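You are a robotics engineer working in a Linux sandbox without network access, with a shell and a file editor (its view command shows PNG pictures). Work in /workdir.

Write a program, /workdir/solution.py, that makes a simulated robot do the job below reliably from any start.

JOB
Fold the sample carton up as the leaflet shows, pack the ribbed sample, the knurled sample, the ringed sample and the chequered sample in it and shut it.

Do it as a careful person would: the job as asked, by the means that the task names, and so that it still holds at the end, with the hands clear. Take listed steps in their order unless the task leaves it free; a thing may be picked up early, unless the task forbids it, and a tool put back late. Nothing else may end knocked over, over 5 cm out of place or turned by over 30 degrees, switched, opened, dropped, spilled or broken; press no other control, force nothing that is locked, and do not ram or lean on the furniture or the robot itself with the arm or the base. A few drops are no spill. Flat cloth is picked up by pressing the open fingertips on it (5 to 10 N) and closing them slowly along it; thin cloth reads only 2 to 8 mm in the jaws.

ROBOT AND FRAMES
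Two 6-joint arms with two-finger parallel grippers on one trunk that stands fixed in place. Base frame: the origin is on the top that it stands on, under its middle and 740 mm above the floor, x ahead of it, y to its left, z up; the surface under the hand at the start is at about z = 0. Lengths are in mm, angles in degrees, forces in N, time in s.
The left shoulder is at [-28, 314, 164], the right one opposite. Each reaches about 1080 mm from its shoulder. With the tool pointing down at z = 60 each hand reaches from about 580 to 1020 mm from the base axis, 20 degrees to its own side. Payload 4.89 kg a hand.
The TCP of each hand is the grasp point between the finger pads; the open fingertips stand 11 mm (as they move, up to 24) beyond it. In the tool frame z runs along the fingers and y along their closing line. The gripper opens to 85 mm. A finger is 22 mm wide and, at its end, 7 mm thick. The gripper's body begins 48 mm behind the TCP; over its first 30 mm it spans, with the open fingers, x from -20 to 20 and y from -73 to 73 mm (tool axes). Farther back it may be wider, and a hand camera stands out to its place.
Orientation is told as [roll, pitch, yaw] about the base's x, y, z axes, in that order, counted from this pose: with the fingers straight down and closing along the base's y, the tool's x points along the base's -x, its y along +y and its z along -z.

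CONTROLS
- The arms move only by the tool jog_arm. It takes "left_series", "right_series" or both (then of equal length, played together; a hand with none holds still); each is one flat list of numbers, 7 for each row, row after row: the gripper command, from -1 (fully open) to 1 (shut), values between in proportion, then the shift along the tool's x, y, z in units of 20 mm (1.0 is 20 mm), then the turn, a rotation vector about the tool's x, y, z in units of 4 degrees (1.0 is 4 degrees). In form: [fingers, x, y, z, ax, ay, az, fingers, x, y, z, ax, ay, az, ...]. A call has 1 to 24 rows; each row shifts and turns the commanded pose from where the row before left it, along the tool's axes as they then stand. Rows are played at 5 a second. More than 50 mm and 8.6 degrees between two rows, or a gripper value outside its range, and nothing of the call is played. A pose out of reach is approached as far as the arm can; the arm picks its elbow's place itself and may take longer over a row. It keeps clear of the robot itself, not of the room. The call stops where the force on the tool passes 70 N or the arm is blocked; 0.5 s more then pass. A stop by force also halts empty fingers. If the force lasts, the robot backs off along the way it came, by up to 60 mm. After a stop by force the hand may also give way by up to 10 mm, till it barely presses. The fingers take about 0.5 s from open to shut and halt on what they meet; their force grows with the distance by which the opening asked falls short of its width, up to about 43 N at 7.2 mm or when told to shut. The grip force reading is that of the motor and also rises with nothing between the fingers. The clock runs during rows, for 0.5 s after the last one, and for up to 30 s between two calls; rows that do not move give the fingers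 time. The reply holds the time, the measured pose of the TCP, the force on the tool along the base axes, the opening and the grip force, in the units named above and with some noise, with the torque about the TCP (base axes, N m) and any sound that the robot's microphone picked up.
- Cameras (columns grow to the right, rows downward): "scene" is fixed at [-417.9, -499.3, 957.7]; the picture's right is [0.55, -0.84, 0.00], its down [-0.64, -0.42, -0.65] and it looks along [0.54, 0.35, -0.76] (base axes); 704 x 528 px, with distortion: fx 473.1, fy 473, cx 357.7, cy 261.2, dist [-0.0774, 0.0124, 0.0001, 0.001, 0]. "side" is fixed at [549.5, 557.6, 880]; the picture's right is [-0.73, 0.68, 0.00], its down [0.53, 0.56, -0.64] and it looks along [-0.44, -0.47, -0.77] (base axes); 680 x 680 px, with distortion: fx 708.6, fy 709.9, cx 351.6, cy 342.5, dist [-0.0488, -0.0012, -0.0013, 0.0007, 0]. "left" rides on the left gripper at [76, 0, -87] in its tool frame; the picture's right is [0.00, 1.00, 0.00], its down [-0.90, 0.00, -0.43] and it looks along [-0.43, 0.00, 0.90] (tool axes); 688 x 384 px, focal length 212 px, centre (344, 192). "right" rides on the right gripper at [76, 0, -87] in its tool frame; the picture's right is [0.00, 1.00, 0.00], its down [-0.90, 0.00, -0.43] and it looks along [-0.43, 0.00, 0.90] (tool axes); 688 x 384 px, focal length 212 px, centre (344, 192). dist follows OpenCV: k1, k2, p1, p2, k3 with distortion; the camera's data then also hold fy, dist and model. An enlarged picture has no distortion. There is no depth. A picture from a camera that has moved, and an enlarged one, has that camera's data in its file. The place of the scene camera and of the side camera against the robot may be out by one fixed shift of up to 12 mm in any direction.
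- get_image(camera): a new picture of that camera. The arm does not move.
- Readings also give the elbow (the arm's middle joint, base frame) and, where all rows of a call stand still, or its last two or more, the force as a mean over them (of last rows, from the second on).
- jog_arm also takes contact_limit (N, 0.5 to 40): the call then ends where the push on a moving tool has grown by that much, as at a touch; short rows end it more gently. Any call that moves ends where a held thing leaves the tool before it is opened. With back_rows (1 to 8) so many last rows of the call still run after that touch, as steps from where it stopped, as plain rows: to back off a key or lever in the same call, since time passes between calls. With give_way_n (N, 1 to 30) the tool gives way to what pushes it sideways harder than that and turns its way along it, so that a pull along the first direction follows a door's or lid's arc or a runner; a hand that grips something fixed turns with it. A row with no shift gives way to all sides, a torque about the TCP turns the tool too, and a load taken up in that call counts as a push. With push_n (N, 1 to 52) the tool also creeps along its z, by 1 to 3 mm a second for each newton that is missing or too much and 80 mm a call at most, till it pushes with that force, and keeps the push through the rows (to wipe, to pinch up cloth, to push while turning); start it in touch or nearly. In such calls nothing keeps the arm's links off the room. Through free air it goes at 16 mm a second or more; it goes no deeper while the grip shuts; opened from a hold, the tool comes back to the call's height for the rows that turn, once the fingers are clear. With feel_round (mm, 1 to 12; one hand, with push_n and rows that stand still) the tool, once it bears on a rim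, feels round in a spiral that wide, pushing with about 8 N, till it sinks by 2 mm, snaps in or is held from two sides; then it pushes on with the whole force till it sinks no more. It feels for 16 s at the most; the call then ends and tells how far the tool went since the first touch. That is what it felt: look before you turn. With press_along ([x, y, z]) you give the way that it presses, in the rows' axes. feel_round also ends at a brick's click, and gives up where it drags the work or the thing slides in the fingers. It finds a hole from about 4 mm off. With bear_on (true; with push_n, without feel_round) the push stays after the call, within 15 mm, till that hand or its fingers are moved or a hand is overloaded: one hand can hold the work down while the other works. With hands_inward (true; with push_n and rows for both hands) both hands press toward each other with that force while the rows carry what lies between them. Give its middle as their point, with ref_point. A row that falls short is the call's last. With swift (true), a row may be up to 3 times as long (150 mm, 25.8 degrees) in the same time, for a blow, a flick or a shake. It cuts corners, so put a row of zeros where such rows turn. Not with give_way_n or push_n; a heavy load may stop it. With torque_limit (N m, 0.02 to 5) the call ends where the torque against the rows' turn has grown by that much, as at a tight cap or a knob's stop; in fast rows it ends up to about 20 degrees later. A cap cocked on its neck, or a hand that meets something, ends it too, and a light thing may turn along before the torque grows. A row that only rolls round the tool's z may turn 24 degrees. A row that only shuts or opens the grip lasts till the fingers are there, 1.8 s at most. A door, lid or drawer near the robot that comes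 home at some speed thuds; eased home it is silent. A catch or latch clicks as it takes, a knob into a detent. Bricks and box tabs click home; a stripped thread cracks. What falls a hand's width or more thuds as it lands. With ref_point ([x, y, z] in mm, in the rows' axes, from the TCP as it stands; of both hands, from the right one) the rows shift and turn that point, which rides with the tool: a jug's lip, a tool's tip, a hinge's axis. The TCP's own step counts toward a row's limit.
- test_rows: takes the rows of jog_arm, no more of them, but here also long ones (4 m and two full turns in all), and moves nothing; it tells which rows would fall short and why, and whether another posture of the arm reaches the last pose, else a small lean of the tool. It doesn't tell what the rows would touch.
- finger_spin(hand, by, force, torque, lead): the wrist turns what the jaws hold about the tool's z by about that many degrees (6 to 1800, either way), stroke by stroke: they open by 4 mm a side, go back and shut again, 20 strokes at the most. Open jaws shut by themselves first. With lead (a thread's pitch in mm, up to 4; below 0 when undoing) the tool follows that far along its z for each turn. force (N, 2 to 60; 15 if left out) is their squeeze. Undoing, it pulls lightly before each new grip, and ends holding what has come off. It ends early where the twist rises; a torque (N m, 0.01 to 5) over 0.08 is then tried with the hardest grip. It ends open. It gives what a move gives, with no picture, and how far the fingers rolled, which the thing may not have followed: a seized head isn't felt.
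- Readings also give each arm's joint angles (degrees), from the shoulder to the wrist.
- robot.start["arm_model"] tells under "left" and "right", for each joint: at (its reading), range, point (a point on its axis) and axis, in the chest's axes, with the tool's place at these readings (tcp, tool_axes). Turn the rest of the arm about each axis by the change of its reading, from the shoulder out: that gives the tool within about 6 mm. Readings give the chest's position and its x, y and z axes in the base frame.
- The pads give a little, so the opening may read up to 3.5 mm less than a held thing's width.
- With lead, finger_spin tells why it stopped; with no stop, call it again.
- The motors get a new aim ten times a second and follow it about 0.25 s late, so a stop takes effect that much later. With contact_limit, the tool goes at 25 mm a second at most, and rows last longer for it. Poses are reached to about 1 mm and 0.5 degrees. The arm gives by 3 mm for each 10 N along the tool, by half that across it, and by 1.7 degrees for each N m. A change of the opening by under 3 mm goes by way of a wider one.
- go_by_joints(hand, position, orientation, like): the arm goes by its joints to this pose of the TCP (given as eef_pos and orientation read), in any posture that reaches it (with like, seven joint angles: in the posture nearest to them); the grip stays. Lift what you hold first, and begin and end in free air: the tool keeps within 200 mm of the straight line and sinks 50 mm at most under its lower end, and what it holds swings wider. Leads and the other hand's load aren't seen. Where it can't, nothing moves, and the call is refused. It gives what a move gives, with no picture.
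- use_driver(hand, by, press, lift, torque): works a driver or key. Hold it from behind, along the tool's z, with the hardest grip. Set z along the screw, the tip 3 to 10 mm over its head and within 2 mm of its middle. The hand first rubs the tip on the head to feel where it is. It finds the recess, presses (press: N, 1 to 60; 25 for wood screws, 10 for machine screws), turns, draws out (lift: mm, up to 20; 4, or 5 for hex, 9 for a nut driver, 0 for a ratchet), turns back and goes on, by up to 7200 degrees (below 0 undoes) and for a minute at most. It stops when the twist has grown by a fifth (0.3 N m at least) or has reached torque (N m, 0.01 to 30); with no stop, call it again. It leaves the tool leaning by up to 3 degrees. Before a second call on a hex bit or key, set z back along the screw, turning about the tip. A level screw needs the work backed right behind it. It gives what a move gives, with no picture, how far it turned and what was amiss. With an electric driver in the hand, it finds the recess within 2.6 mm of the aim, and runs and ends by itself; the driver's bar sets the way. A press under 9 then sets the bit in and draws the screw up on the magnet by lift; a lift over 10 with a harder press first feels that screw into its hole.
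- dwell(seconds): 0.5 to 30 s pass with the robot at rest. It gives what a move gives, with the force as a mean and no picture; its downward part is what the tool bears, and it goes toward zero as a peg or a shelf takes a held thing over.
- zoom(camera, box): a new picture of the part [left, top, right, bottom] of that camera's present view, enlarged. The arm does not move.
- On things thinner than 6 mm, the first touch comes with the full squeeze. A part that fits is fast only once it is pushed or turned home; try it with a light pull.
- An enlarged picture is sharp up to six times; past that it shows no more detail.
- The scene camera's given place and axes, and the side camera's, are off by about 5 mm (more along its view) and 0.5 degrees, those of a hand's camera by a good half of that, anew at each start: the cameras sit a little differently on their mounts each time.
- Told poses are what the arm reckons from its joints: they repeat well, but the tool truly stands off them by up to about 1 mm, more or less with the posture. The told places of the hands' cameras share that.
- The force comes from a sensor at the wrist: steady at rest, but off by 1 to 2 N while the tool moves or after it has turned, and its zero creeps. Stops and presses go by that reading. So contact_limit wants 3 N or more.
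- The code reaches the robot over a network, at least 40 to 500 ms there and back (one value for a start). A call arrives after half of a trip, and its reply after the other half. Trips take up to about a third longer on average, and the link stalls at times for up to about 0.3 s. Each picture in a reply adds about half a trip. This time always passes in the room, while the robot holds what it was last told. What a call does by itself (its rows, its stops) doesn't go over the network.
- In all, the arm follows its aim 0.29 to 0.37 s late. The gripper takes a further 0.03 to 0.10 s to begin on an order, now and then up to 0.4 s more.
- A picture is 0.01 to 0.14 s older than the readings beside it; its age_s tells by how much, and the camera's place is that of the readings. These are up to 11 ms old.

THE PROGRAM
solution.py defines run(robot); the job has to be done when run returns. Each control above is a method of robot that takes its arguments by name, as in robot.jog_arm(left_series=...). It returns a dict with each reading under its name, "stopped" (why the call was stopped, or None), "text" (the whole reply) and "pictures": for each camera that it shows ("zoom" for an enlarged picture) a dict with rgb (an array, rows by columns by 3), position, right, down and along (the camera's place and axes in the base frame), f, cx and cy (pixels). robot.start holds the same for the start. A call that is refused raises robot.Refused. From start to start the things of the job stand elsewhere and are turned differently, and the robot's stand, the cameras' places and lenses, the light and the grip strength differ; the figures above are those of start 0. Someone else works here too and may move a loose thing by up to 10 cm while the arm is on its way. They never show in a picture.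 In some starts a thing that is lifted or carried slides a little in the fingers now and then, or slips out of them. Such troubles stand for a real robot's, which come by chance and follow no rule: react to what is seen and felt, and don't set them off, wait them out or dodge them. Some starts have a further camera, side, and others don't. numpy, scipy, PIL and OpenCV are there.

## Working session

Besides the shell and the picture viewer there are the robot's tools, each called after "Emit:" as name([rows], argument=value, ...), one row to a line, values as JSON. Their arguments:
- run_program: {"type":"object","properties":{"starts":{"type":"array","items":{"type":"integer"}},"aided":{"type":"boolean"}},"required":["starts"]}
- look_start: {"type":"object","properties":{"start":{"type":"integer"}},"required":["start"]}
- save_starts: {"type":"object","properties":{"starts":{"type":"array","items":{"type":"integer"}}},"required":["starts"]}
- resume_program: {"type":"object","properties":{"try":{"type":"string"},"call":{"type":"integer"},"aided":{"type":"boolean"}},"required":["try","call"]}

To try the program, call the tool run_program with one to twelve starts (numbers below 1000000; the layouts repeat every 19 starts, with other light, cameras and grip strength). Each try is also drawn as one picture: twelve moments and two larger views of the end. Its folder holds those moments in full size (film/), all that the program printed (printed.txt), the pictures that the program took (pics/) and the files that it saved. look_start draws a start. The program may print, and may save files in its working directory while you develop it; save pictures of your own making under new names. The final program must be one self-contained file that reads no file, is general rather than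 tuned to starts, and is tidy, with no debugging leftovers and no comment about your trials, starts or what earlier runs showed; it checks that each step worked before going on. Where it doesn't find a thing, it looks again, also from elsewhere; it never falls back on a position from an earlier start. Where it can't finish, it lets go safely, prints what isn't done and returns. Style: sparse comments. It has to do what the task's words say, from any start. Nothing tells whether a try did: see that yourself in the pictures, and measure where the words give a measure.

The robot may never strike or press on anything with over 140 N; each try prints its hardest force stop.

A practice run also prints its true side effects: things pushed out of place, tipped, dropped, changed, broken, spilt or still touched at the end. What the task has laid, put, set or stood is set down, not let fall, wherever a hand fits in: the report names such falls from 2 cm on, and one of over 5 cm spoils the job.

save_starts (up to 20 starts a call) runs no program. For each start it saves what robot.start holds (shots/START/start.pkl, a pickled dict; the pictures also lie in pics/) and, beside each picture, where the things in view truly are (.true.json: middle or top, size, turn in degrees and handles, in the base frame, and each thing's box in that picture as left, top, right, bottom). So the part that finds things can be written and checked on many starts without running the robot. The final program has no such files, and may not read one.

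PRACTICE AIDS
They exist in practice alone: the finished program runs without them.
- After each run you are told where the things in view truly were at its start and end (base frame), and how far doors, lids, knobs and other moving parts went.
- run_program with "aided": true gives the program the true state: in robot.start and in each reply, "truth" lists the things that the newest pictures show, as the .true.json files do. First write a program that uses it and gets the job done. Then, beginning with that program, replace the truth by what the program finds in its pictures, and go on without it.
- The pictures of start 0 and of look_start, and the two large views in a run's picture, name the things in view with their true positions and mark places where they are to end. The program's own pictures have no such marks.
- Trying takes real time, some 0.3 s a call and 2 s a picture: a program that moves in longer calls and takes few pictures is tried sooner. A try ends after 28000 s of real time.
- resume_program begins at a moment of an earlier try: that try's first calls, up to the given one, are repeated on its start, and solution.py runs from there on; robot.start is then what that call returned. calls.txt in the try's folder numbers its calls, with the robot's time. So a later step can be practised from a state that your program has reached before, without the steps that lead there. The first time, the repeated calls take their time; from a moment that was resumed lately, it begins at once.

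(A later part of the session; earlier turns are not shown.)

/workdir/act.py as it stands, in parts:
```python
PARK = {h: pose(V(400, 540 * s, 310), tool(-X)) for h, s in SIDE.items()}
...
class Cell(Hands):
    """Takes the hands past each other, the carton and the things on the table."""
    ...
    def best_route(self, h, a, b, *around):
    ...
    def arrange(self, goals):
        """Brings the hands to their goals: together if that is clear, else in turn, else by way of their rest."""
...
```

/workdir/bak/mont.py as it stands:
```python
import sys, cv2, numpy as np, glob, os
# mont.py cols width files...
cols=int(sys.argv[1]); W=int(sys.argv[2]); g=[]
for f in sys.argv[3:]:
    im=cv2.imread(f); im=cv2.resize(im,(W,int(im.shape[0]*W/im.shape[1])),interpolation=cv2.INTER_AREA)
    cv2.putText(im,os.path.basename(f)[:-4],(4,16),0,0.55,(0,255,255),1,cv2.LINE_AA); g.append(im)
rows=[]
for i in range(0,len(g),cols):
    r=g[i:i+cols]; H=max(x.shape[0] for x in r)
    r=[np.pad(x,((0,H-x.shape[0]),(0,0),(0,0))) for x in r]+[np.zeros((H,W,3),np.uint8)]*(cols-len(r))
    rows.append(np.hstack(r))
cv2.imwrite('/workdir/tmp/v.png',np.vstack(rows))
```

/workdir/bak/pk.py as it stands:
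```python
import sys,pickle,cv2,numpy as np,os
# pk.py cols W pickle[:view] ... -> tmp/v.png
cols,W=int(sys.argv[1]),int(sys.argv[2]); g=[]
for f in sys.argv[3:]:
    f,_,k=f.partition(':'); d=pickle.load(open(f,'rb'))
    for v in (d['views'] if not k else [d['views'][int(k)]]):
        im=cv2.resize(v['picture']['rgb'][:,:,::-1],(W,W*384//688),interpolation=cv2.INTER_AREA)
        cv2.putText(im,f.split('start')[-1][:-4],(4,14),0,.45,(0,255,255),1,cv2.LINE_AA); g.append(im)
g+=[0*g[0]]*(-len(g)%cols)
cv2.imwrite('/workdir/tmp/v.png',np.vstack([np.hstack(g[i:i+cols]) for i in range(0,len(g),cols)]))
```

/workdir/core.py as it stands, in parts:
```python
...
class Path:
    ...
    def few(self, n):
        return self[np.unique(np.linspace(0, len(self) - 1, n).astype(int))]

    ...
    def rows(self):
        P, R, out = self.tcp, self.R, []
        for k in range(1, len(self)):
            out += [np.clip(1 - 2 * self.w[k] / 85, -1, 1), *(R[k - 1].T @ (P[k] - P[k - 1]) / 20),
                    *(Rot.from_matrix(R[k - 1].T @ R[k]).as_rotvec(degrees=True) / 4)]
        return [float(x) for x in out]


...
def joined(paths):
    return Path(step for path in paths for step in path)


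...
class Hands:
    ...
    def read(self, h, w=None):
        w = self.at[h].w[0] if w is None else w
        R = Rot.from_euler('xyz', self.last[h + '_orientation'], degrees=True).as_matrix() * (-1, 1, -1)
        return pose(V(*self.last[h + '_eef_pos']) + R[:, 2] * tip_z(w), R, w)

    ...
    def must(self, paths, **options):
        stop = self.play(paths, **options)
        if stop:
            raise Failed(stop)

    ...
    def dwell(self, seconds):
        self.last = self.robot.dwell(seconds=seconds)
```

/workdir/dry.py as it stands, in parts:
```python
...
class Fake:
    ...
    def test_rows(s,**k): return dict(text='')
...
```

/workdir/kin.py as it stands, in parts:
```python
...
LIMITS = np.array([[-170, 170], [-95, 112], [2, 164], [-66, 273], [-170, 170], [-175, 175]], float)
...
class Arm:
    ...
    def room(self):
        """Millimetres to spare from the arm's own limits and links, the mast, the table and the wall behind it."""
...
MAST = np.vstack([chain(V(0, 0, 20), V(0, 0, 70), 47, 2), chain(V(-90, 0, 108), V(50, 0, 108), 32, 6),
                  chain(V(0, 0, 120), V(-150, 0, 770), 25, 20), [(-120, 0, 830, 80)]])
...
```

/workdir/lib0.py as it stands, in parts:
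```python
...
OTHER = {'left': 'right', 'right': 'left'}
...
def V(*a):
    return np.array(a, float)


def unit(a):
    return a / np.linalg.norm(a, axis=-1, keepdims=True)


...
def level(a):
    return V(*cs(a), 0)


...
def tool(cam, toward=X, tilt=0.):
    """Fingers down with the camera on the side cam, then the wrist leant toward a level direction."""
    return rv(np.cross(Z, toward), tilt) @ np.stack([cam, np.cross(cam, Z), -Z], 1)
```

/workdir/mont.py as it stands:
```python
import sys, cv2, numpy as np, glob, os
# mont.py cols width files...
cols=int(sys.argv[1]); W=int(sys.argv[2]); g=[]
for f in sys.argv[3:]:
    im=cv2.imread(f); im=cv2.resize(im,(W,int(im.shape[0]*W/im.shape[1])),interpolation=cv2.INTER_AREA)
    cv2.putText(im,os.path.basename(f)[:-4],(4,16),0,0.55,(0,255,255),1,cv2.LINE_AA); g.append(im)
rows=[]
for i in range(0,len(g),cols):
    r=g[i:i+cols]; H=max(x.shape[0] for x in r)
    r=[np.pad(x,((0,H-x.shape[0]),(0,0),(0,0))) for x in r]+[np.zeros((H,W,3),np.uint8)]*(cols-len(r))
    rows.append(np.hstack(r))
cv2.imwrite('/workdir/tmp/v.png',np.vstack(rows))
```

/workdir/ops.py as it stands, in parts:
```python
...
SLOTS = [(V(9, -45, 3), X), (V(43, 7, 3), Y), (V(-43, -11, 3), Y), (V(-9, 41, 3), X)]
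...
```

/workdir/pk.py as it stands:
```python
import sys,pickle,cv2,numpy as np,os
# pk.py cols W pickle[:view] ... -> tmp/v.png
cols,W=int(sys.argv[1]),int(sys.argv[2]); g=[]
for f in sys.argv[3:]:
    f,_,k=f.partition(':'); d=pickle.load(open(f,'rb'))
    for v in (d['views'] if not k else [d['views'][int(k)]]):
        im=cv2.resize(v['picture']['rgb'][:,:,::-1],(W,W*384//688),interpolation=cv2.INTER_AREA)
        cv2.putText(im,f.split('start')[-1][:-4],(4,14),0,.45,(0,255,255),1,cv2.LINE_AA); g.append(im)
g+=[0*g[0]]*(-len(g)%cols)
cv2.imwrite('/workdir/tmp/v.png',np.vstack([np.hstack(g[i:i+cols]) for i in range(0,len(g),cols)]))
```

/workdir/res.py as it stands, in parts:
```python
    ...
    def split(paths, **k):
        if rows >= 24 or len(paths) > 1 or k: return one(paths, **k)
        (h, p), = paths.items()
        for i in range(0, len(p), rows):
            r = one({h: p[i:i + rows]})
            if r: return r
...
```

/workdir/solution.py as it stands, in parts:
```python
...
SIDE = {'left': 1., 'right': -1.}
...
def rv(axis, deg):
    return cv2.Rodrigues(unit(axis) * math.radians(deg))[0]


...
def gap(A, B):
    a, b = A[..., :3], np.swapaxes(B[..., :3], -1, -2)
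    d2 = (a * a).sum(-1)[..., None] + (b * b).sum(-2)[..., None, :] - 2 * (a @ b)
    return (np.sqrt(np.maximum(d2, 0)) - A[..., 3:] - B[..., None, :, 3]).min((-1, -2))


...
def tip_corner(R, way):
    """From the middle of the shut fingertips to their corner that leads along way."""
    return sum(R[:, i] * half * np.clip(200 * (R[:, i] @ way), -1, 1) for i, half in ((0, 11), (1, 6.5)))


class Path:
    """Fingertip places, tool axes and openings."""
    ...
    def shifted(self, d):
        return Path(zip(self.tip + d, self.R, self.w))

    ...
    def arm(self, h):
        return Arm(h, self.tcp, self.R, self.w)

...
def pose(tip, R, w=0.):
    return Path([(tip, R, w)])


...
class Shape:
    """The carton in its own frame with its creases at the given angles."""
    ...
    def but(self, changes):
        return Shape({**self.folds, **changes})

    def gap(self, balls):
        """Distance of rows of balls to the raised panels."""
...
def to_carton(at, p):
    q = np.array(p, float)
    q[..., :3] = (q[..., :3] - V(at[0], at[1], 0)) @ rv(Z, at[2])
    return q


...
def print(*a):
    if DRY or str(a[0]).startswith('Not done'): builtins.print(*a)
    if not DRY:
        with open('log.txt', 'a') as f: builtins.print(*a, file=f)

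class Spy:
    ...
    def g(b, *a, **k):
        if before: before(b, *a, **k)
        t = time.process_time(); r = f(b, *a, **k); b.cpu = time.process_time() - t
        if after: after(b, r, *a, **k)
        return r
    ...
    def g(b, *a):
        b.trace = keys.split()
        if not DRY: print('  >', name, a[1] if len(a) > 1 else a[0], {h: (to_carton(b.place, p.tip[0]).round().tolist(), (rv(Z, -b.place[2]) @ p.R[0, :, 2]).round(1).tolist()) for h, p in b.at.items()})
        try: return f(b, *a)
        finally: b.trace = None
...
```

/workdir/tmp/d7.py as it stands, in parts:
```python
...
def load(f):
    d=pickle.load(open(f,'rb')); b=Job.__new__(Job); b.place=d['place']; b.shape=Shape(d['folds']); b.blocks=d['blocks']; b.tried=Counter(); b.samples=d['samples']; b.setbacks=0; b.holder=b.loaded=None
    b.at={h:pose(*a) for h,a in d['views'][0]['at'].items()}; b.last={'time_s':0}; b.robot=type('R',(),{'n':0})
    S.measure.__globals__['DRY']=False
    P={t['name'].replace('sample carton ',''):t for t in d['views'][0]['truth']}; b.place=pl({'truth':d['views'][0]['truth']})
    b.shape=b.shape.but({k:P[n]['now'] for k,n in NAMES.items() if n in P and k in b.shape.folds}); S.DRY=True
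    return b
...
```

```bash
cd /workdir && F='s/ (lbe|lfe|rbe|rfe|ls|rs|wt|fw|iw)=[-0-9]+//g; s/, /,/g; s/ +/ /g'; for s in 42 43 54 47; do echo == $s; awk '/plan lid/{f=1} f' runs/060_start$s/log.txt | sed -E "$F" | grep -v "^ STOP" | cut -c1-150 | head -19; done
```

```text
== 42
[441 t984] plan lid right [243. 212. 2.] cost 0 room 29 legs 1 cpu 0
Trying again: the holding finger is not on the carton
[452 t1004] look r [243. 212. 2.] off [0. 0. 0.] bw=37 llw=91 lf=54 rlw=93 Fmax 5
[452 t1004] plan lid right [243. 212. 2.] cost 0 room 21 legs 1 cpu 0
Trying again: the holding finger is not on the carton
[464 t1026] look r [243. 212. 2.] off [0. 0. 0.] bw=37 llw=91 lf=54 rlw=93 Fmax 4
[464 t1026] plan lid right [243. 212. 2.] cost 0 room 29 legs 1 cpu 0
Trying again: the holding finger is not on the carton
[477 t1055] look l [243. 212. 2.] off [0. 0. 0.] bw=37 llw=91 lf=54 rlw=93 Fmax 7
[477 t1055] plan lid right [243. 212. 2.] cost 0 room 21 legs 1 cpu 0
Trying again: the holding finger is not on the carton
[490 t1084] look l [243. 212. 2.] off [0. 0. 0.] bw=37 llw=91 lf=54 rlw=93 Fmax 6
[490 t1084] plan lid right [243. 212. 2.] cost 0 room 29 legs 1 cpu 0
Trying again: the holding finger is not on the carton
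[502 t1105] look r [244. 212. 2.] off [1. 0. 0.] bw=37 llw=91 lf=54 rlw=93 Fmax 6
[502 t1105] plan lid right [244. 212. 2.] cost 15 room 30 legs 1 cpu 0
Trying again: the holding finger is not on the carton
[515 t1134] look l [244. 212. 2.] off [0. 0. 0.] bw=37 llw=91 lf=54 rlw=93 Fmax 6
Not done: shut the lid. Reason: the card does not stay folded.
== 43
[415 t1018] plan lid right [260. 201. 13.] cost 0 room 35 legs 2 cpu 1
[425 t1041] look l [261. 201. 13.] off [1. 0. 0.] bw=33 llw=91 lf=55 rlw=94 Fmax 4
[425 t1041] plan lid right [261. 201. 13.] cost 0 room 37 legs 1 cpu 0
 > shut_lid right {'left': ([55.0,84.0,57.0],[-0.5,-0.5,-0.7]),'right': ([-25.0,-314.0,47.0],[-0.0,0.5,-0.9])}
 ~ 434 l [56,85,56] F[0,1,19] w0.0 r [-25,-66,75] F[0,-2,5] w74.4 bw=90 lid=41 rlw=94 
 ~ 435 l [64,93,77] F[0,0,-1] w0.0 bw=90 lid=41 rlw=94 
 ~ 436 l [19,135,124] F[1,1,0] w0.0 bw=90 llw=91 lid=43 lf=47 rlw=94 
 ~ 437 r [-25,-58,66] F[1,-6,7] w76.4 bw=90 llw=91 lid=43 lf=46 rlw=94 
 ~ 438 l [18,81,94] F[3,3,0] w0.0 MOVED [ 2. 6. -1.] bw=90 lid=50 lf=82 rlw=94 
 ~ 439 l [18,86,63] F[1,2,0] w0.0 r [-25,-54,53] F[0,-2,6] w76.0 MOVED [ 2. 6. -1.] bw=87 lid=64 lf=87 rlw=93 
 ~ 441 l [18,105,69] F[1,1,-1] w0.0 MOVED [ 2. 6. -2.] bw=90 lid=64 lf=61 rlw=93 
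 ~ 442 r [-24,-53,41] F[-2,-4,8] w76.8 MOVED [ 2. 6. -2.] bw=89 lid=66 lf=58 rlw=93 
 ~ 444 r [-25,-85,95] F[0,0,-1] w70.4 MOVED [ 3. 10. -2.] bw=75 lid=49 rlw=93 
[447 t1091] look l [262. 211. 11.] off [ 1. 10. -2.] llw=91 lid=36 lf=51 rlw=93 Fmax 9
[447 t1091] plan lid right [262. 211. 11.] cost 0 room 45 legs 1 cpu 0
 > shut_lid right {'left': ([56.0,85.0,56.0],[-0.5,-0.5,-0.7]),'right': ([25.0,-281.0,99.0],[-0.0,0.5,-0.9])}
 ~ 455 l [56,85,56] F[-2,0,18] w0.0 r [26,-67,74] F[1,-2,5] w75.6 bw=77 llw=91 lid=57 
 ~ 456 l [65,94,77] F[-1,0,-1] w0.0 MOVED [ 2. 1. -1.] bw=77 llw=91 lid=57 
 ~ 457 l [18,134,123] F[0,-1,0] w0.0 bw=78 llw=91 lid=58 lf=42 rlw=92 
== 54
[382 t902] plan lid right [262. 190. 1.] cost 0 room 18 legs 3 cpu 2
[391 t921] look l [260. 190. 1.] off [-2. 0. 0.] bw=31 llw=91 lf=54 rlw=94 Fmax 6
[391 t921] plan lid right [260. 190. 1.] cost 0 room 16 legs 1 cpu 0
Trying again: the holding finger is not on the carton
[403 t944] look r [260. 190. 1.] off [0. 0. 0.] bw=31 llw=91 lf=54 rlw=94 Fmax 6
[403 t944] plan lid right [260. 190. 1.] cost 0 room 16 legs 1 cpu 0
Trying again: the holding finger is not on the carton
[416 t967] look r [260. 190. 1.] off [0. 0. 0.] bw=31 llw=91 lf=54 rlw=94 Fmax 2
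[416 t967] plan lid right [260. 250. 1.] cost 0 room 37 legs 4 cpu 1
[426 t990] look l [261. 250. 1.] off [1. 0. 0.] bw=32 llw=91 lf=54 rlw=94 Fmax 4
[426 t990] plan lid right [261. 250. 1.] cost 0 room 37 legs 1 cpu 0
Trying again: the holding finger is not on the carton
[437 t1011] look r [261. 250. 1.] off [0. 0. 0.] bw=32 llw=91 lf=54 rlw=94 Fmax 4
[437 t1011] plan lid right [261. 250. 1.] cost 0 room 37 legs 1 cpu 0
Trying again: the holding finger is not on the carton
[449 t1033] look l [261. 250. 1.] off [0. 0. 0.] bw=32 llw=91 lf=54 rlw=94 Fmax 7
[449 t1033] plan lid right [261. 250. 1.] cost 0 room 37 legs 1 cpu 0
Trying again: the holding finger is not on the carton
[462 t1066] look l [261. 250. 1.] off [0. 0. 0.] bw=32 llw=91 lf=54 rlw=94 Fmax 8
== 47
[408 t981] plan lid right [143. 160. 44.] cost 0 room 18 legs 5 cpu 6
[418 t1009] look l [143. 160. 44.] off [0. 0. 0.] bw=38 llw=90 lf=55 rlw=94 Fmax 9
[418 t1009] plan lid right [143. 160. 44.] cost 0 room 18 legs 1 cpu 0
 > shut_lid right {'left': ([-28.0,83.0,57.0],[0.5,-0.5,-0.7]),'right': ([-25.0,-307.0,61.0],[-0.0,0.5,-0.9])}
 ~ 426 l [-29,83,56] F[2,2,20] w0.0 r [-26,-67,74] F[1,-2,1] w70.3 bw=90 lid=55 lf=54 rlw=94 
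 ~ 427 l [-37,94,78] F[0,0,0] w0.0 bw=90 lid=54 lf=54 rlw=94 
 ~ 428 l [-18,135,122] F[2,0,1] w0.0 bw=90 llw=90 lid=54 lf=54 rlw=94 
 ~ 429 r [-26,-58,62] F[0,-1,1] w70.3 bw=90 llw=90 lid=66 lf=54 rlw=94 
 ~ 430 l [-19,81,94] F[2,4,2] w0.0 bw=86 lid=73 lf=90 rlw=94 
 ~ 431 l [-18,86,64] F[3,3,2] w0.0 r [-26,-56,51] F[0,-5,2] w70.8 bw=88 lid=81 lf=97 rlw=94 
 ~ 432 l [-18,105,70] F[3,-1,1] w0.0 MOVED [1. 4. 0.] bw=87 lid=82 lf=92 rlw=94 
 ~ 433 r [-26,-53,42] F[-1,0,16] w72.5 MOVED [1. 4. 0.] bw=87 lid=86 lf=91 rlw=93 
 ~ 434 r [-26,-87,97] F[0,0,0] w70.3 MOVED [ 0. -4. 0.] bw=87 lid=86 lf=91 
[437 t1052] look l [146. 157. 44.] off [ 3. -3. 0.] bw=87 llw=90 lid=86 lf=91 Fmax 16
END 437 bw=87 llw=90 lid=86 lf=91 rlw=93
```

```bash
cd /workdir && cat > tmp/d9.py <<'E'
import sys,pickle,glob; sys.path.insert(0,'.')
from solution import *
import builtins; print=builtins.print
np.set_printoptions(precision=1,suppress=True,linewidth=200)
for s,c in ((50,441),(40,445),(33,421),(47,426),(39,361),(39,387),(43,434),(42,452),(42,464),(42,515),(54,403),(54,437)):
    f=[f for f in sorted(glob.glob(f'runs/060_start{s}/d*hover.pkl')) if int(f.split('/d')[1][:3])<=c][-1]
    d=pickle.load(open(f,'rb')); at={h:pose(*d['views'][0]['at'][h]).shifted(-Z*62) for h in SIDE}; Q=rv(Z,-d['place'][2])
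    h='left'; R=Q@at[h].R[0]
    print(s,f[-14:],'uv',to_carton(d['place'],at[h].tip[0]),'z',R[:,2],'x',R[:,0],'corner',to_carton(d['place'],at[h].tip[0])+tip_corner(R,-Z),'| W x',Q@at['right'].R[0,:,0])
E
python3 tmp/d9.py; grep -h "samples" runs/060_start{33,47,50,40,43,54}/log.txt | cut -c1-150; python3 mont.py 2 900 runs/060_start39/film.png runs/060_start43/film.png
```

```text
50 d436_hover.pkl uv [54.6 84.1 63.7] z [-0.  -0.5 -0.9] x [-0.   0.9 -0.5] corner [60.5 93.7 58.2] | W x [-1.   0.   0.3]
40 d436_hover.pkl uv [-55.1  83.4  64.8] z [ 0.5 -0.5 -0.7] x [ 0.1  0.9 -0.5] corner [-59.4  92.2  56.6] | W x [-1.  0.  0.]
33 d416_hover.pkl uv [-54.6  84.2  65.1] z [ 0.5 -0.5 -0.7] x [ 0.1  0.9 -0.5] corner [-58.9  93.   56.9] | W x [-1.  -0.  -0.3]
47 d421_hover.pkl uv [-27.1  83.6  65.1] z [ 0.5 -0.5 -0.7] x [ 0.1  0.9 -0.5] corner [-31.3  92.3  56.8] | W x [-1.  0. -0.]
39 d356_hover.pkl uv [55.8 84.1 65.3] z [-0.5 -0.5 -0.7] x [-0.1  0.9 -0.5] corner [60.1 92.9 57.1] | W x [-1. -0.  0.]
39 d378_hover.pkl uv [54.5 84.1 64.6] z [-0.5 -0.5 -0.7] x [-0.1  0.9 -0.5] corner [58.8 92.8 56.4] | W x [-1. -0.  0.]
43 d429_hover.pkl uv [55.2 83.5 66.2] z [-0.5 -0.5 -0.7] x [-0.1  0.9 -0.5] corner [59.5 92.3 58. ] | W x [-1. -0.  0.]
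42 d444_hover.pkl uv [28.2 84.7 65.9] z [-0.5 -0.5 -0.7] x [-0.1  0.9 -0.5] corner [32.4 93.5 57.6] | W x [-1. -0.  0.]
42 d456_hover.pkl uv [29.3 83.6 64.7] z [-0.5 -0.5 -0.7] x [-0.1  0.9 -0.5] corner [33.5 92.4 56.4] | W x [-1.  0.  0.]
42 d506_hover.pkl uv [28.5 83.2 65.3] z [-0.5 -0.5 -0.7] x [-0.1  0.9 -0.5] corner [32.7 92.  57.1] | W x [ 1.   0.  -0.3]
54 d394_hover.pkl uv [54.6 84.2 65.7] z [-0.5 -0.5 -0.7] x [-0.1  0.9 -0.5] corner [58.7 93.  57.4] | W x [-1. -0.  0.]
54 d429_hover.pkl uv [55.1 84.4 65.7] z [-0.5 -0.5 -0.7] x [-0.1  0.9 -0.5] corner [59.4 93.2 57.5] | W x [-1. -0. -0.]
[357 t841]   samples {'ri': [-43.0, -11.0, 3.0]}
[371 t869]   samples {'ri': [-43.0, -11.0, 3.0], 'kn': [43.0, 6.0, 3.0]}
[386 t900]   samples {'ri': [10.0, -45.0, 3.0], 'kn': [43.0, 6.0, 3.0]}
[403 t940]   samples {'ri': [10.0, -45.0, 3.0], 'kn': [43.0, 6.0, 3.0], 'ch': [-9.0, 42.0, 3.0]}
[362 t882]   samples {'ri': [-43.0, -11.0, 3.0]}
[377 t913]   samples {'ri': [-49.0, -9.0, 3.0], 'kn': [9.0, -45.0, 3.0]}
[392 t946]   samples {'ri': [43.0, 7.0, 3.0], 'kn': [9.0, -44.0, 3.0]}
[408 t981]   samples {'ri': [44.0, 6.0, 3.0], 'kn': [9.0, -44.0, 3.0], 'ch': [-9.0, 40.0, 3.0]}
[380 t876]   samples {'ri': [10.0, -44.0, 3.0]}
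[394 t903]   samples {'ri': [10.0, -44.0, 3.0], 'kn': [44.0, 8.0, 3.0]}
[408 t930]   samples {'ri': [-43.0, -11.0, 3.0], 'kn': [44.0, 8.0, 3.0]}
[424 t966]   samples {'ri': [-43.0, -11.0, 3.0], 'kn': [44.0, 8.0, 3.0], 'ch': [-9.0, 41.0, 3.0]}
[366 t831]   samples {'ri': [9.0, -45.0, 3.0]}
[381 t860]   samples {'ri': [9.0, -48.0, 3.0], 'kn': [43.0, 8.0, 3.0]}
[396 t890]   samples {'ri': [-43.0, -11.0, 3.0], 'kn': [43.0, 8.0, 3.0]}
[408 t917]   samples {'ri': [-43.0, -11.0, 3.0], 'kn': [43.0, 8.0, 3.0]}
[424 t950]   samples {'ri': [-43.0, -11.0, 3.0], 'kn': [43.0, 8.0, 3.0], 'ch': [-9.0, 41.0, 3.0]}
[355 t881]   samples {'ri': [8.0, -45.0, 3.0]}
[373 t927]   samples {'ri': [7.0, -50.0, 3.0], 'kn': [42.0, 8.0, 3.0]}
[398 t977]   samples {'ri': [-44.0, -10.0, 3.0], 'kn': [41.0, 8.0, 3.0]}
[415 t1018]   samples {'ri': [-44.0, -10.0, 3.0], 'kn': [42.0, 8.0, 3.0], 'ch': [-10.0, 41.0, 3.0]}
[335 t802]   samples {'ri': [43.0, 6.0, 3.0]}
[350 t831]   samples {'ri': [43.0, 6.0, 3.0], 'kn': [-42.0, -11.0, 3.0]}
[365 t862]   samples {'ri': [9.0, -44.0, 3.0], 'kn': [-42.0, -11.0, 3.0]}
[382 t902]   samples {'ri': [9.0, -44.0, 3.0], 'kn': [-42.0, -11.0, 3.0], 'ch': [-8.0, 40.0, 3.0]}
```

```bash
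cd /workdir && cat > tmp/d9.py <<'E'
import sys,pickle,glob; sys.path.insert(0,'.')
from solution import *
import builtins; print=builtins.print
np.set_printoptions(precision=0,suppress=True,linewidth=200)
for s,c in ((50,441),(40,445),(33,421),(47,426),(39,361),(43,434)):
    f=[f for f in sorted(glob.glob(f'runs/060_start{s}/d*hover.pkl')) if int(f.split('/d')[1][:3])<=c][-1]
    d=pickle.load(open(f,'rb')); at={h:pose(*d['views'][0]['at'][h]).shifted(-Z*72) for h in SIDE}; Q=rv(Z,-d['place'][2])
    B=to_carton(d['place'],at['left'].arm('left').all[0]); sh=Shape(d['folds'])
    print(s,d['place'],{k:round(v,1) for k,v in d['folds'].items() if k[0] in('wing','side')})
    for lid in (30,40,50,57):
        S=sh.but({'back':90,'lid':lid,'flap':54}); S.raised=['lid','flap',('wing',1),('wing',-1)]; g=S.gap(B[:,None]); print('    lid',lid,'gap %.0f ball %d'%(g.min(),g.argmin()),B[g.argmin()],end=';')
    print()
E
python3 tmp/d9.py; ls runs/060_start39/film runs/060_start43/film | tr '\n' ' '; python3 pk.py 2 800 runs/060_start39/d374_look.pkl runs/060_start43/d447_look.pkl runs/060_start33/d432_look.pkl runs/060_start50/d451_look.pkl
```

```text
50 [246. 118.   0.] {('side', 1): 89.5, ('side', -1): 89.1, ('wing', 1): 90.5, ('wing', -1): 91.8}
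    lid 30 gap 50 ball 51 [ 55. 110. 185.  23.];    lid 40 gap 26 ball 51 [ 55. 110. 185.  23.];    lid 50 gap 24 ball 51 [ 55. 110. 185.  23.];    lid 57 gap 15 ball 39 [ 16. 118. 114.  15.];
40 [144. 155.  40.] {('side', 1): 89.4, ('side', -1): 88.9, ('wing', 1): 90.1, ('wing', -1): 92.3}
    lid 30 gap 65 ball 51 [-120.  106.  170.   23.];    lid 40 gap 43 ball 51 [-120.  106.  170.   23.];    lid 50 gap 31 ball 44 [-54. 121. 125.  15.];    lid 57 gap 14 ball 43 [-64. 109. 100.  17.];
33 [141. 161.  39.] {('side', 1): 89.9, ('side', -1): 89.0, ('wing', 1): 90.5, ('wing', -1): 93.7}
    lid 30 gap 65 ball 51 [-120.  107.  170.   23.];    lid 40 gap 43 ball 51 [-120.  107.  170.   23.];    lid 50 gap 31 ball 44 [-53. 122. 125.  15.];    lid 57 gap 14 ball 43 [-63. 110. 100.  17.];
47 [143. 160.  44.] {('side', 1): 89.6, ('side', -1): 88.8, ('wing', 1): 90.0, ('wing', -1): 93.5}
    lid 30 gap 54 ball 51 [-93. 107. 170.  23.];    lid 40 gap 27 ball 51 [-93. 107. 170.  23.];    lid 50 gap 17 ball 51 [-93. 107. 170.  23.];    lid 57 gap 14 ball 43 [-36. 110. 100.  17.];
39 [232. 177.   0.] {('side', 1): 89.4, ('side', -1): 89.4, ('wing', 1): 90.4, ('wing', -1): 92.5}
    lid 30 gap 14 ball 6 [-129.   99.  164.   74.];    lid 40 gap -4 ball 6 [-129.   99.  164.   74.];    lid 50 gap -11 ball 6 [-129.   99.  164.   74.];    lid 57 gap -5 ball 6 [-129.   99.  164.   74.];
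43 [261. 201.  13.] {('side', 1): 90.0, ('side', -1): 88.9, ('wing', 1): 91.0, ('wing', -1): 93.5}
    lid 30 gap 16 ball 6 [-107.  114.  164.   74.];    lid 40 gap -10 ball 6 [-107.  114.  164.   74.];    lid 50 gap -23 ball 6 [-107.  114.  164.   74.];    lid 57 gap -18 ball 6 [-107.  114.  164.   74.];
runs/060_start39/film: 00_0s.png 01_34s.png 02_79s.png 03_131s.png 04_203s.png 05_291s.png 06_365s.png 07_510s.png 08_705s.png 09_871s.png 10_1025s.png 11_1139s.png  runs/060_start43/film: 00_0s.png 01_45s.png 02_84s.png 03_148s.png 04_220s.png 05_322s.png 06_451s.png 07_620s.png 08_814s.png 09_1007s.png 10_1177s.png 11_1335s.png 
```

View /workdir/tmp/v.png

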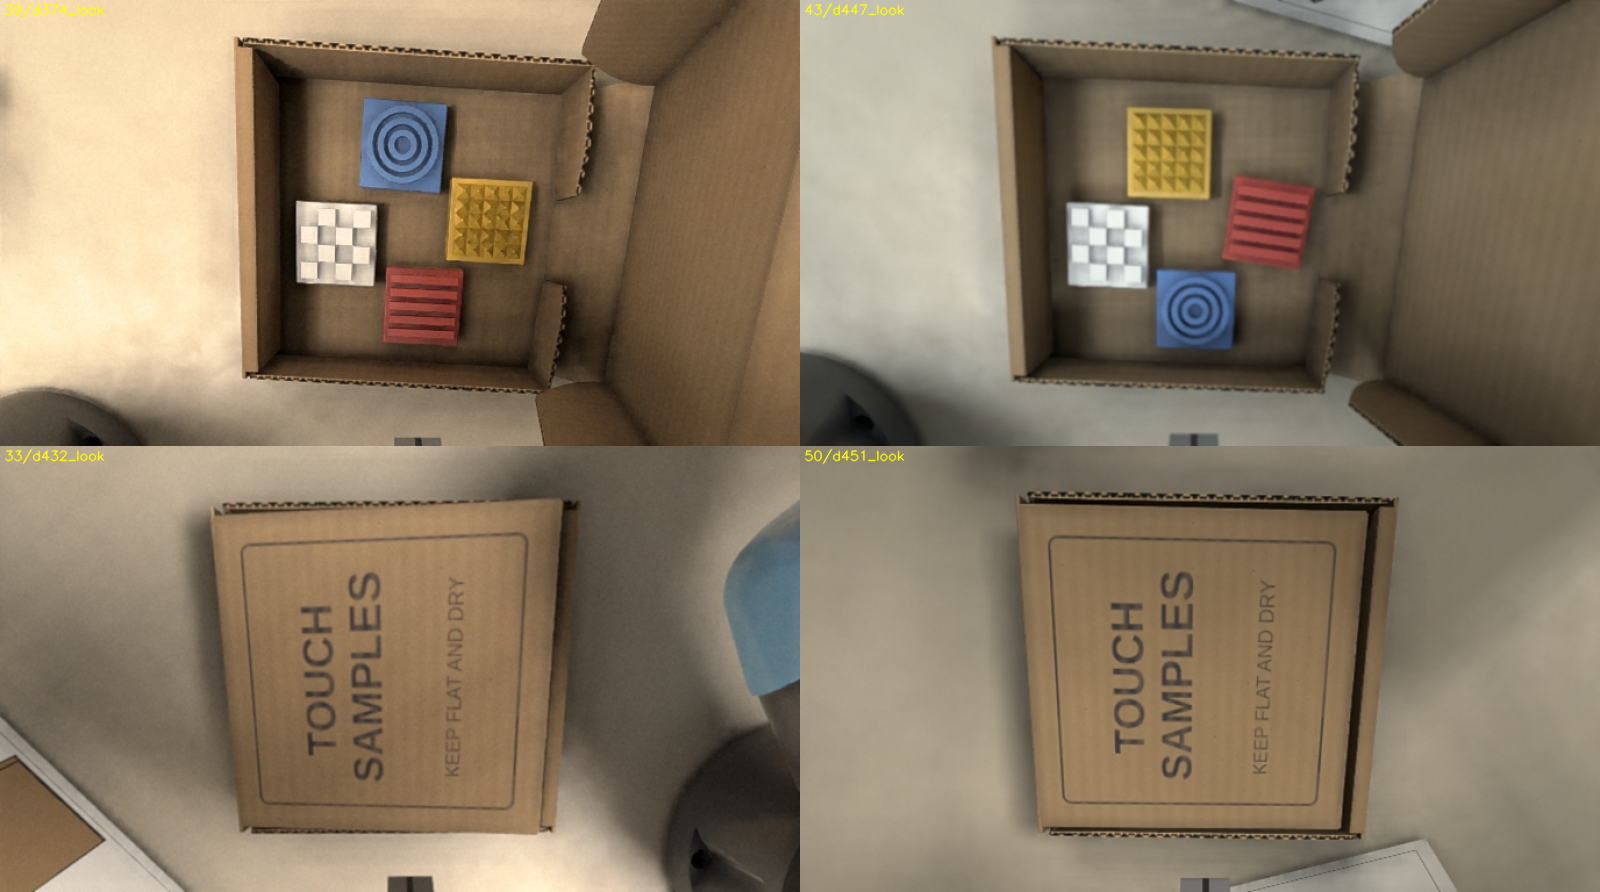

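```bash
cd /workdir
cat > probe.py <<'E'

import pickle, time
def run(robot):
    b = Cell(robot); b.blocks = [(3000, 0, 0, 1, 1, 1, 0)]
    b.must({h: at.shifted(Z * max(0, 345 - at.tip[0, 2])) for h, at in b.at.items()})
    b.arrange(dict(PARK)); b.dwell(1); b.at = {h: b.read(h, 0.) for h in SIDE}
    rng = np.random.default_rng(int(abs(robot.start['pictures']['scene']['position'][0]) * 10))
    CL = np.array([0] * 4 + [1] * 3 + [2] * 8 + [3] * 3 + [4] * 9 + [5] * 4 + [6] * 2 + [7] * 3 + [8] * 10 + [9] * 5 + [10, 11, 11])
    MC = np.array([0] * 2 + [1] * 6 + [2] * 21)
    def rand(h):
        R = tool(level(rng.uniform(0, 360)), level(rng.uniform(0, 360)), rng.choice([0, 10, 15, 30, 42]))
        return pose(V(rng.uniform(-60, 400), SIDE[h] * rng.uniform(-330, 450), rng.choice([rng.uniform(10, 120), rng.uniform(10, 380)])), R, rng.choice([0., 0., 50.]))
    def pair(a, c):
        d = np.linalg.norm(a[:, None, :3] - c[None, :, :3], axis=-1) - a[:, None, 3] - c[None, :, 3]
        return np.unravel_index(d.argmin(), d.shape)
    out, quota, t0 = [], Counter(), time.time()
    while time.time() - t0 < 600:
        h = rng.choice(list(SIDE)); o = OTHER[h]; kind = rng.choice(['arm', 'arm', 'arm', 'mast', 'self'])
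        other = b.at[o] if kind != 'arm' or rng.random() < .25 else rand(o)
        B = other.arm(o)
        if B.room()[0] < 25: continue
        a = rand(h); d = unit(rng.normal(size=3)); line = joined(a.shifted(d * s) for s in np.arange(0, 300, 7.))
        if line.tip[:, 2].min() < 5: line = line[line.tip[:, 2] > 5]
        A = line.arm(h)
        G = dict(arm=gap(A.all, B.all), mast=gap(A.all[:, 7:], MAST), self=np.minimum(gap(A.end, A.root), gap(A.hand, A.fore)))
        g = G.pop(kind); i = np.flatnonzero(g < 0)
        if not len(i) or i[0] < 10 or i[0] + 4 > len(line): continue
        i = i[0]; sel = slice(i - 10, i + 4)
        lim = np.minimum(A.q - LIMITS[:, 0], LIMITS[:, 1] - A.q).min(1)
        if g[i - 10] < 40 or min(x[sel].min() for x in G.values()) < 45 or not A.ok[sel].all() or lim[sel].min() < 2 or (abs(A.q[sel, 4] - 90) > 70).any(): continue
        if kind == 'arm': p = pair(A.all[i], B.all[0]); key = tuple(sorted((CL[p[0]], CL[p[1]])))
        elif kind == 'mast': p = pair(A.all[i, 7:], MAST); key = (CL[p[0] + 7], MC[p[1]])
        else: p = pair(A.end[i], A.root[i]); key = (CL[p[0] + 27], CL[p[1]])
        if quota[kind, key] > 3 + len(out) / 25: continue
        s1, r1 = b.best_route(o, b.at[o], other, b.at[h]) if other is not b.at[o] else (99, other[[0, 0]])
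        s2, r2 = b.best_route(h, b.at[h], line[i - 10], other)
        if min(s1, s2) < 10: continue
        r1, r2 = r1.few(6), r2.few(6)
        P = {o: r1 + other[[0] * (len(r2) + 12)], h: b.at[h][[0] * (len(r1) - 1)] + r2 + line[i - 9:i + 4]}
        try: text = robot.test_rows(**{k + '_series': p.rows() for k, p in P.items()})['text']
        except robot.Refused as e: text = 'REFUSED ' + str(e)
        quota[kind, key] += 1
        out.append(dict(h=h, kind=kind, key=key, text=text, paths={k: (p.tip, p.R, p.w) for k, p in P.items()}))
    pickle.dump(out, open('probe.pkl', 'wb')); print(len(out)); print(out[0]['text'][:500])
E
cat lib0.py kin.py core.py model.py ops.py act.py probe.py > solution.py; python3 -m py_compile solution.py; cat > tmp/t1.py <<'E'
import sys; sys.path.insert(0,'.')
import re,pickle,numpy as np
src=open('dry.py').read().split('S.DRY=True')[0]; exec(src)
f=Fake(3); import time; t=time.time; T=[t()]
time.time=lambda:T[0]+(t()-T[0])*30
import os; os.chdir('tmp'); S.run(f)
from collections import Counter
print(Counter((o['kind'],tuple(map(int,o['key']))) for o in pickle.load(open('probe.pkl','rb'))))
E
python3 tmp/t1.py
```

```text
Traceback (most recent call last):
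  File "/workdir/tmp/t1.py", line 6, in <module>
    import os; os.chdir('tmp'); S.run(f)
                                ~~~~~^^^
  File "/workdir/solution.py", line 709, in run
    b.must({h: at.shifted(Z * max(0, 345 - at.tip[0, 2])) for h, at in b.at.items()})
    ~~~~~~^^^^^^^^^^^^^^^^^^^^^^^^^^^^^^^^^^^^^^^^^^^^^^^^^^^^^^^^^^^^^^^^^^^^^^^^^^^
  File "/workdir/solution.py", line 289, in must
    stop = self.play(paths, **options)
  File "/workdir/solution.py", line 268, in play
    self.last = self.robot.jog_arm(**{h + '_series': p[:25].rows() for h, p in paths.items()}, **options)
                ~~~~~~~~~~~~~~~~~~^^^^^^^^^^^^^^^^^^^^^^^^^^^^^^^^^^^^^^^^^^^^^^^^^^^^^^^^^^^^^^^^^^^^^^^
  File "<string>", line 22, in jog_arm
AttributeError: 'Fake' object has no attribute 'job'
```

```bash
cd /workdir && sed -i 's/^f=Fake(3);/f=Fake(3); f.job=f;/' tmp/t1.py && python3 tmp/t1.py
```

```text
66

Counter({(np.str_('arm'), (1, 8)): 6, (np.str_('self'), (8, 1)): 6, (np.str_('mast'), (3, 2)): 5, (np.str_('mast'), (11, 2)): 5, (np.str_('mast'), (8, 2)): 4, (np.str_('mast'), (8, 1)): 4, (np.str_('arm'), (3, 7)): 3, (np.str_('mast'), (10, 2)): 2, (np.str_('arm'), (2, 8)): 2, (np.str_('arm'), (6, 8)): 2, (np.str_('self'), (10, 1)): 2, (np.str_('mast'), (6, 2)): 2, (np.str_('arm'), (2, 11)): 2, (np.str_('self'), (11, 1)): 2, (np.str_('arm'), (7, 8)): 2, (np.str_('arm'), (3, 10)): 1, (np.str_('arm'), (3, 11)): 1, (np.str_('arm'), (6, 10)): 1, (np.str_('arm'), (8, 11)): 1, (np.str_('arm'), (8, 9)): 1, (np.str_('arm'), (5, 11)): 1, (np.str_('mast'), (11, 1)): 1, (np.str_('mast'), (10, 1)): 1, (np.str_('arm'), (1, 10)): 1, (np.str_('arm'), (2, 6)): 1, (np.str_('arm'), (2, 10)): 1, (np.str_('arm'), (1, 11)): 1, (np.str_('arm'), (8, 10)): 1, (np.str_('arm'), (7, 10)): 1, (np.str_('arm'),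 (2, 7)): 1, (np.str_('arm'), (5, 7)): 1, (np.str_('arm'), (9, 10)): 1})
```

Emit:
run_program(starts=[19,20,21,22], aided=true)

```text
start 19: the program ran to its end; ended at 175 s after 562 calls; force stops 0; side effects: none; picture: runs/061_start19/film.png
truly, at the start (base frame, mm): sample carton middle [20.0, 165.0, 2.0], turned 165.0 degrees; ribbed sample middle [97.0, -279.0, 16.0], turned -62.0 degrees; sample carton inside top [20.0, 164.0, 3.0], turned 165.0 degrees; knurled sample middle [166.0, -246.0, 16.0], turned -67.0 degrees; ringed sample middle [235.0, -214.0, 16.0], turned -63.0 degrees; chequered sample middle [304.0, -182.0, 16.0], turned -67.0 degrees; sample carton leaflet middle [410.0, 188.0, 133.0], turned -100.0 degrees; sample board middle [199.0, -231.0, 4.0], turned -65.0 degrees
truly, at the end (base frame, mm): sample carton middle [20.0, 165.0, 2.0], turned 165.0 degrees; ribbed sample middle [97.0, -279.0, 16.0], turned -62.0 degrees; sample carton inside top [20.0, 164.0, 3.0], turned 165.0 degrees; knurled sample middle [166.0, -246.0, 16.0], turned -67.0 degrees; ringed sample middle [235.0, -214.0, 16.0], turned -63.0 degrees; chequered sample middle [304.0, -182.0, 16.0], turned -67.0 degrees; backdrop cloth middle [274.0, 558.0, 20.0], its own corners [[173.0, 633.0, 5.0], [219.0, 537.0, 1.0], [324.0, 467.0, 1.0], [314.0, 678.0, 1.0]], 28% lying open; sample carton leaflet middle [410.0, 188.0, 133.0], turned -100.0 degrees
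558
right hand would fall short: row 21, 22, 23 (row 21: the arm would meet the other arm; short by 9.0 mm and 0.0 degrees; no clear posture reaches the last pose from here; it does with the tool turned by [11.0, 10.0, -2.0] degrees about the base axes)

start 20: the program ran to its end; ended at 194 s after 536 calls; force stops 0; side effects: none; picture: runs/061_start20/film.png
truly, at the start (base frame, mm): sample carton middle [167.0, 182.0, 2.0], turned 150.0 degrees; ribbed sample middle [180.0, -278.0, 16.0], turned -75.0 degrees; sample carton inside top [166.0, 180.0, 3.0], turned 150.0 degrees; knurled sample middle [254.0, -262.0, 16.0], turned -80.0 degrees; ringed sample middle [328.0, -246.0, 16.0], turned -76.0 degrees; chequered sample middle [403.0, -231.0, 16.0], turned -80.0 degrees; sample carton leaflet middle [478.0, 70.0, 133.0], turned -104.0 degrees
truly, at the end (base frame, mm): sample carton middle [167.0, 182.0, 2.0], turned 150.0 degrees; ribbed sample middle [180.0, -278.0, 16.0], turned -75.0 degrees; sample carton inside top [166.0, 180.0, 3.0], turned 150.0 degrees; knurled sample middle [254.0, -262.0, 16.0], turned -80.0 degrees; ringed sample middle [328.0, -246.0, 16.0], turned -76.0 degrees; chequered sample middle [403.0, -231.0, 16.0], turned -80.0 degrees; backdrop cloth middle [324.0, 508.0, 20.0], its own corners [[223.0, 583.0, 5.0], [269.0, 487.0, 1.0], [374.0, 417.0, 1.0], [364.0, 628.0, 1.0]], 28% lying open; sample carton inner wall middle [251.0, 329.0, 2.0], turned to -0.0 degrees (shut 90.0, open 0.0); sample carton wall top middle [237.0, 305.0, 2.0], turned to -0.0 degrees (shut 90.0, open 0.0)
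truly, parts that move: sample carton inner wall turns from 90 (shut) to 0 (open) degrees: -0 at the start, -0 to -0 on the way, -0 at the end; sample carton wall top turns from 90 (shut) to 0 (open) degrees: -0 at the start, -0 to -0 on the way, -0 at the end
533
every row is in reach

start 21: the program ran to its end; ended at 180 s after 546 calls; force stops 0; side effects: none; picture: runs/061_start21/film.png
truly, at the start (base frame, mm): sample carton middle [72.0, 180.0, 2.0], turned 156.0 degrees; ribbed sample middle [386.0, -244.0, 16.0], turned 122.0 degrees; sample carton inside top [71.0, 178.0, 3.0], turned 156.0 degrees; knurled sample middle [319.0, -281.0, 16.0], turned 117.0 degrees; ringed sample middle [253.0, -319.0, 16.0], turned 122.0 degrees; chequered sample middle [187.0, -356.0, 16.0], turned 118.0 degrees; sample carton leaflet middle [449.0, 85.0, 133.0], turned -80.0 degrees; sample board middle [288.0, -299.0, 4.0], turned 120.0 degrees
truly, at the end (base frame, mm): sample carton middle [72.0, 180.0, 2.0], turned 156.0 degrees; ribbed sample middle [386.0, -244.0, 16.0], turned 122.0 degrees; sample carton inside top [71.0, 178.0, 3.0], turned 156.0 degrees; knurled sample middle [319.0, -281.0, 16.0], turned 117.0 degrees; ringed sample middle [253.0, -319.0, 16.0], turned 122.0 degrees; chequered sample middle [187.0, -356.0, 16.0], turned 118.0 degrees; backdrop cloth middle [324.0, 508.0, 20.0], its own corners [[223.0, 583.0, 5.0], [269.0, 487.0, 1.0], [374.0, 417.0, 1.0], [364.0, 628.0, 1.0]], 28% lying open; sample board middle [288.0, -299.0, 4.0], turned 120.0 degrees
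543
every row is in reach

start 22: the program ran to its end; ended at 249 s after 431 calls; force stops 0; side effects: none; picture: runs/061_start22/film.png
truly, at the start (base frame, mm): sample carton middle [35.0, 168.0, 2.0], turned -176.0 degrees; ribbed sample middle [23.0, -245.0, 16.0], turned -97.0 degrees; sample carton inside top [35.0, 166.0, 3.0], turned -176.0 degrees; knurled sample middle [97.0, -258.0, 16.0], turned -102.0 degrees; ringed sample middle [172.0, -270.0, 16.0], turned -98.0 degrees; chequered sample middle [247.0, -283.0, 16.0], turned -101.0 degrees; sample carton leaflet middle [425.0, 103.0, 133.0], turned -81.0 degrees; sample carton left lid wing middle [146.0, -48.0, 2.0], turned to 0.0 degrees (shut 90.0, open 0.0); sample carton left back ear middle [149.0, 63.0, 2.0], turned to 0.0 degrees (shut 90.0, open 0.0)
truly, at the end (base frame, mm): sample carton middle [35.0, 168.0, 2.0], turned -176.0 degrees; ribbed sample middle [23.0, -245.0, 16.0], turned -97.0 degrees; sample carton inside top [35.0, 166.0, 3.0], turned -176.0 degrees; knurled sample middle [97.0, -258.0, 16.0], turned -102.0 degrees; ringed sample middle [172.0, -270.0, 16.0], turned -98.0 degrees; chequered sample middle [247.0, -283.0, 16.0], turned -101.0 degrees; backdrop cloth middle [274.0, 558.0, 20.0], its own corners [[173.0, 633.0, 5.0], [219.0, 537.0, 1.0], [324.0, 467.0, 1.0], [314.0, 678.0, 1.0]], 28% lying open
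truly, parts that move: sample carton left lid wing turns from 90 (shut) to 0 (open) degrees: 0 at the start, 0 to 0 on the way, 0 at the end; sample carton left back ear turns from 90 (shut) to 0 (open) degrees: 0 at the start, 0 to 0 on the way, 0 at the end
427
right hand would fall short: row 20, 21, 22, 23 (row 20: the arm would meet the other arm; short by 7.0 mm and 0.0 degrees; another posture of the arm reaches the last pose)
```

```bash
cd /workdir && ls runs | tail -5 && cat > tmp/g1.py <<'E'
import sys,pickle,glob,re; sys.path.insert(0,'.')
from solution import *
import builtins; print=builtins.print
O=[o for f in sorted(glob.glob('runs/061_*/probe.pkl')) for o in pickle.load(open(f,'rb'))]
D=[]; why=Counter()
for o in O:
    P={k:Path(zip(*v)) for k,v in o['paths'].items()}; n=len(P['left'])-1; h=o['h']; t=o['text']
    m=re.findall(r'(left|right) hand would fall short: row (\d+)[^(]*\(row \d+: ([^;]*); short by ([\d.]+) mm and ([\d.]+)',t)
    if 'every row' in t: D.append(dict(h=h,kind=o['kind'],free=P[h][-14:],other=P[OTHER[h]][-1],hit=None,why=None)); why['free',o['kind']]+=1; continue
    if len(m)!=1 or m[0][0]!=h or int(m[0][1])<=n-13: why['early',o['kind']]+=1; continue
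    r,s=int(m[0][1]),float(m[0][3]); why[m[0][2],o['kind']]+=1
    d=unit(P[h].tip[r]-P[h].tip[r-1])
    D.append(dict(h=h,kind=o['kind'],hit=P[h][r].shifted(-d*s),s=s,other=P[OTHER[h]][-1],why=m[0][2],free=None))
for k,v in sorted(why.items()): print(k,v)
print(Counter(round(d['s']) for d in D if d['hit']))
pickle.dump(D,open('tmp/guard.pkl','wb'))
CL=np.array([0]*4+[1]*3+[2]*8+[3]*3+[4]*9+[5]*4+[6]*2+[7]*3+[8]*10+[9]*5+[10,11,11]); N='base shoulder upper elbow fore w1 w2 w3 fingers body box cam'.split()
def pair(a,c):
    d=np.linalg.norm(a[:,None,:3]-c[None,:,:3],axis=-1)-a[:,None,3]-c[None,:,3]; i=np.unravel_index(d.argmin(),d.shape); return d.min(),i
T={}
for d in D:
    if d['hit'] and 'other arm' in d['why']:
        g,(i,j)=pair(d['hit'].arm(d['h']).all[0],d['other'].arm(OTHER[d['h']]).all[0]); T.setdefault(tuple(N[x] for x in sorted((CL[i],CL[j]))),[]).append(g)
for k,v in sorted(T.items()): print(k,len(v),np.percentile(v,[0,25,50,75,100]).round())
E
python3 tmp/g1.py
```

```text
060_start54
061_start19
061_start20
061_start21
061_start22
('early', np.str_('arm')) 4
('free', np.str_('arm')) 256
('free', np.str_('mast')) 340
('the arm would meet the other arm', np.str_('arm')) 939
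("the arm would meet the robot's body", np.str_('mast')) 263
("the arm would meet the robot's body", np.str_('self')) 259
Counter({4: 280, 6: 207, 9: 203, 8: 176, 5: 172, 7: 168, 10: 161, 3: 94})
('base', 'cam') 1 [2. 2. 2. 2. 2.]
('base', 'fingers') 1 [3. 3. 3. 3. 3.]
('body', 'box') 3 [-6. -5. -4. -3. -3.]
('body', 'cam') 3 [-13. -13. -12.  -8.  -4.]
('elbow', 'box') 15 [-18.  -6.  -3.   3.  13.]
('elbow', 'cam') 14 [-13.   2.  11.  15.  18.]
('elbow', 'fingers') 13 [-7. -0.  6.  9. 12.]
('elbow', 'w1') 5 [-5. -4. -3.  3.  7.]
('elbow', 'w2') 23 [-16.  -7.  -3.   0.   8.]
('elbow', 'w3') 79 [-23.  -7.   0.   8.  21.]
('fingers', 'body') 4 [-10.  -9.  -8.  -7.  -4.]
('fingers', 'box') 4 [-15. -10.  -7.  -5.  -1.]
('fingers', 'cam') 3 [-22. -15.  -7.   7.  21.]
('fingers', 'fingers') 1 [-15. -15. -15. -15. -15.]
('fore', 'body') 3 [ 2.  4.  6.  8. 10.]
('fore', 'box') 5 [-2. -1.  5.  9. 13.]
('fore', 'cam') 12 [-7.  1.  9. 12. 15.]
('fore', 'fingers') 10 [-7.  4.  7. 13. 18.]
('fore', 'w1') 4 [-1.  6.  9. 11. 13.]
('fore', 'w2') 14 [-12.   4.   7.  10.  14.]
('fore', 'w3') 8 [-11.   0.   6.  11.  14.]
('shoulder', 'body') 1 [5. 5. 5. 5. 5.]
('shoulder', 'box') 34 [-15. -10.  -5.   1.  15.]
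('shoulder', 'cam') 52 [-11.  -3.   0.   5.  21.]
('shoulder', 'fingers') 89 [-18.  -6.   0.   5.  18.]
('upper', 'box') 24 [-18.  -7.   4.   9.  23.]
('upper', 'cam') 53 [-18. -12.   0.  13.  21.]
('upper', 'fingers') 42 [-20. -10.  -2.   9.  23.]
('upper', 'w2') 22 [-18.  -7.  -3.   1.  12.]
('upper', 'w3') 47 [-19. -13.  -8.   3.  19.]
('w1', 'body') 4 [ 5.  6.  9. 12. 13.]
('w1', 'box') 10 [-7. -4. -1.  3. 20.]
('w1', 'cam') 18 [-3. -1.  2.  7. 21.]
('w1', 'fingers') 29 [-21.  -5.   3.  14.  26.]
('w1', 'w2') 9 [-6. -4. -2. 16. 20.]
('w1', 'w3') 27 [-5. -3.  2. 11. 22.]
('w2', 'box') 16 [-10.  -7.  -3.   0.   4.]
('w2', 'cam') 18 [-13.  -4.  -2.  -0.   2.]
('w2', 'fingers') 30 [-16.  -6.  -3.   1.   5.]
('w2', 'w2') 3 [-6. -5. -4. -3. -2.]
('w2', 'w3') 22 [-6. -2. -0.  1.  4.]
('w3', 'body') 4 [0. 0. 1. 1. 1.]
('w3', 'box') 34 [-13.  -5.  -3.  -1.   8.]
('w3', 'cam') 40 [-15.  -3.   0.   2.   7.]
('w3', 'fingers') 61 [-16.  -3.  -1.   4.  17.]
('w3', 'w3') 25 [-5.  0.  2.  4.  8.]
```

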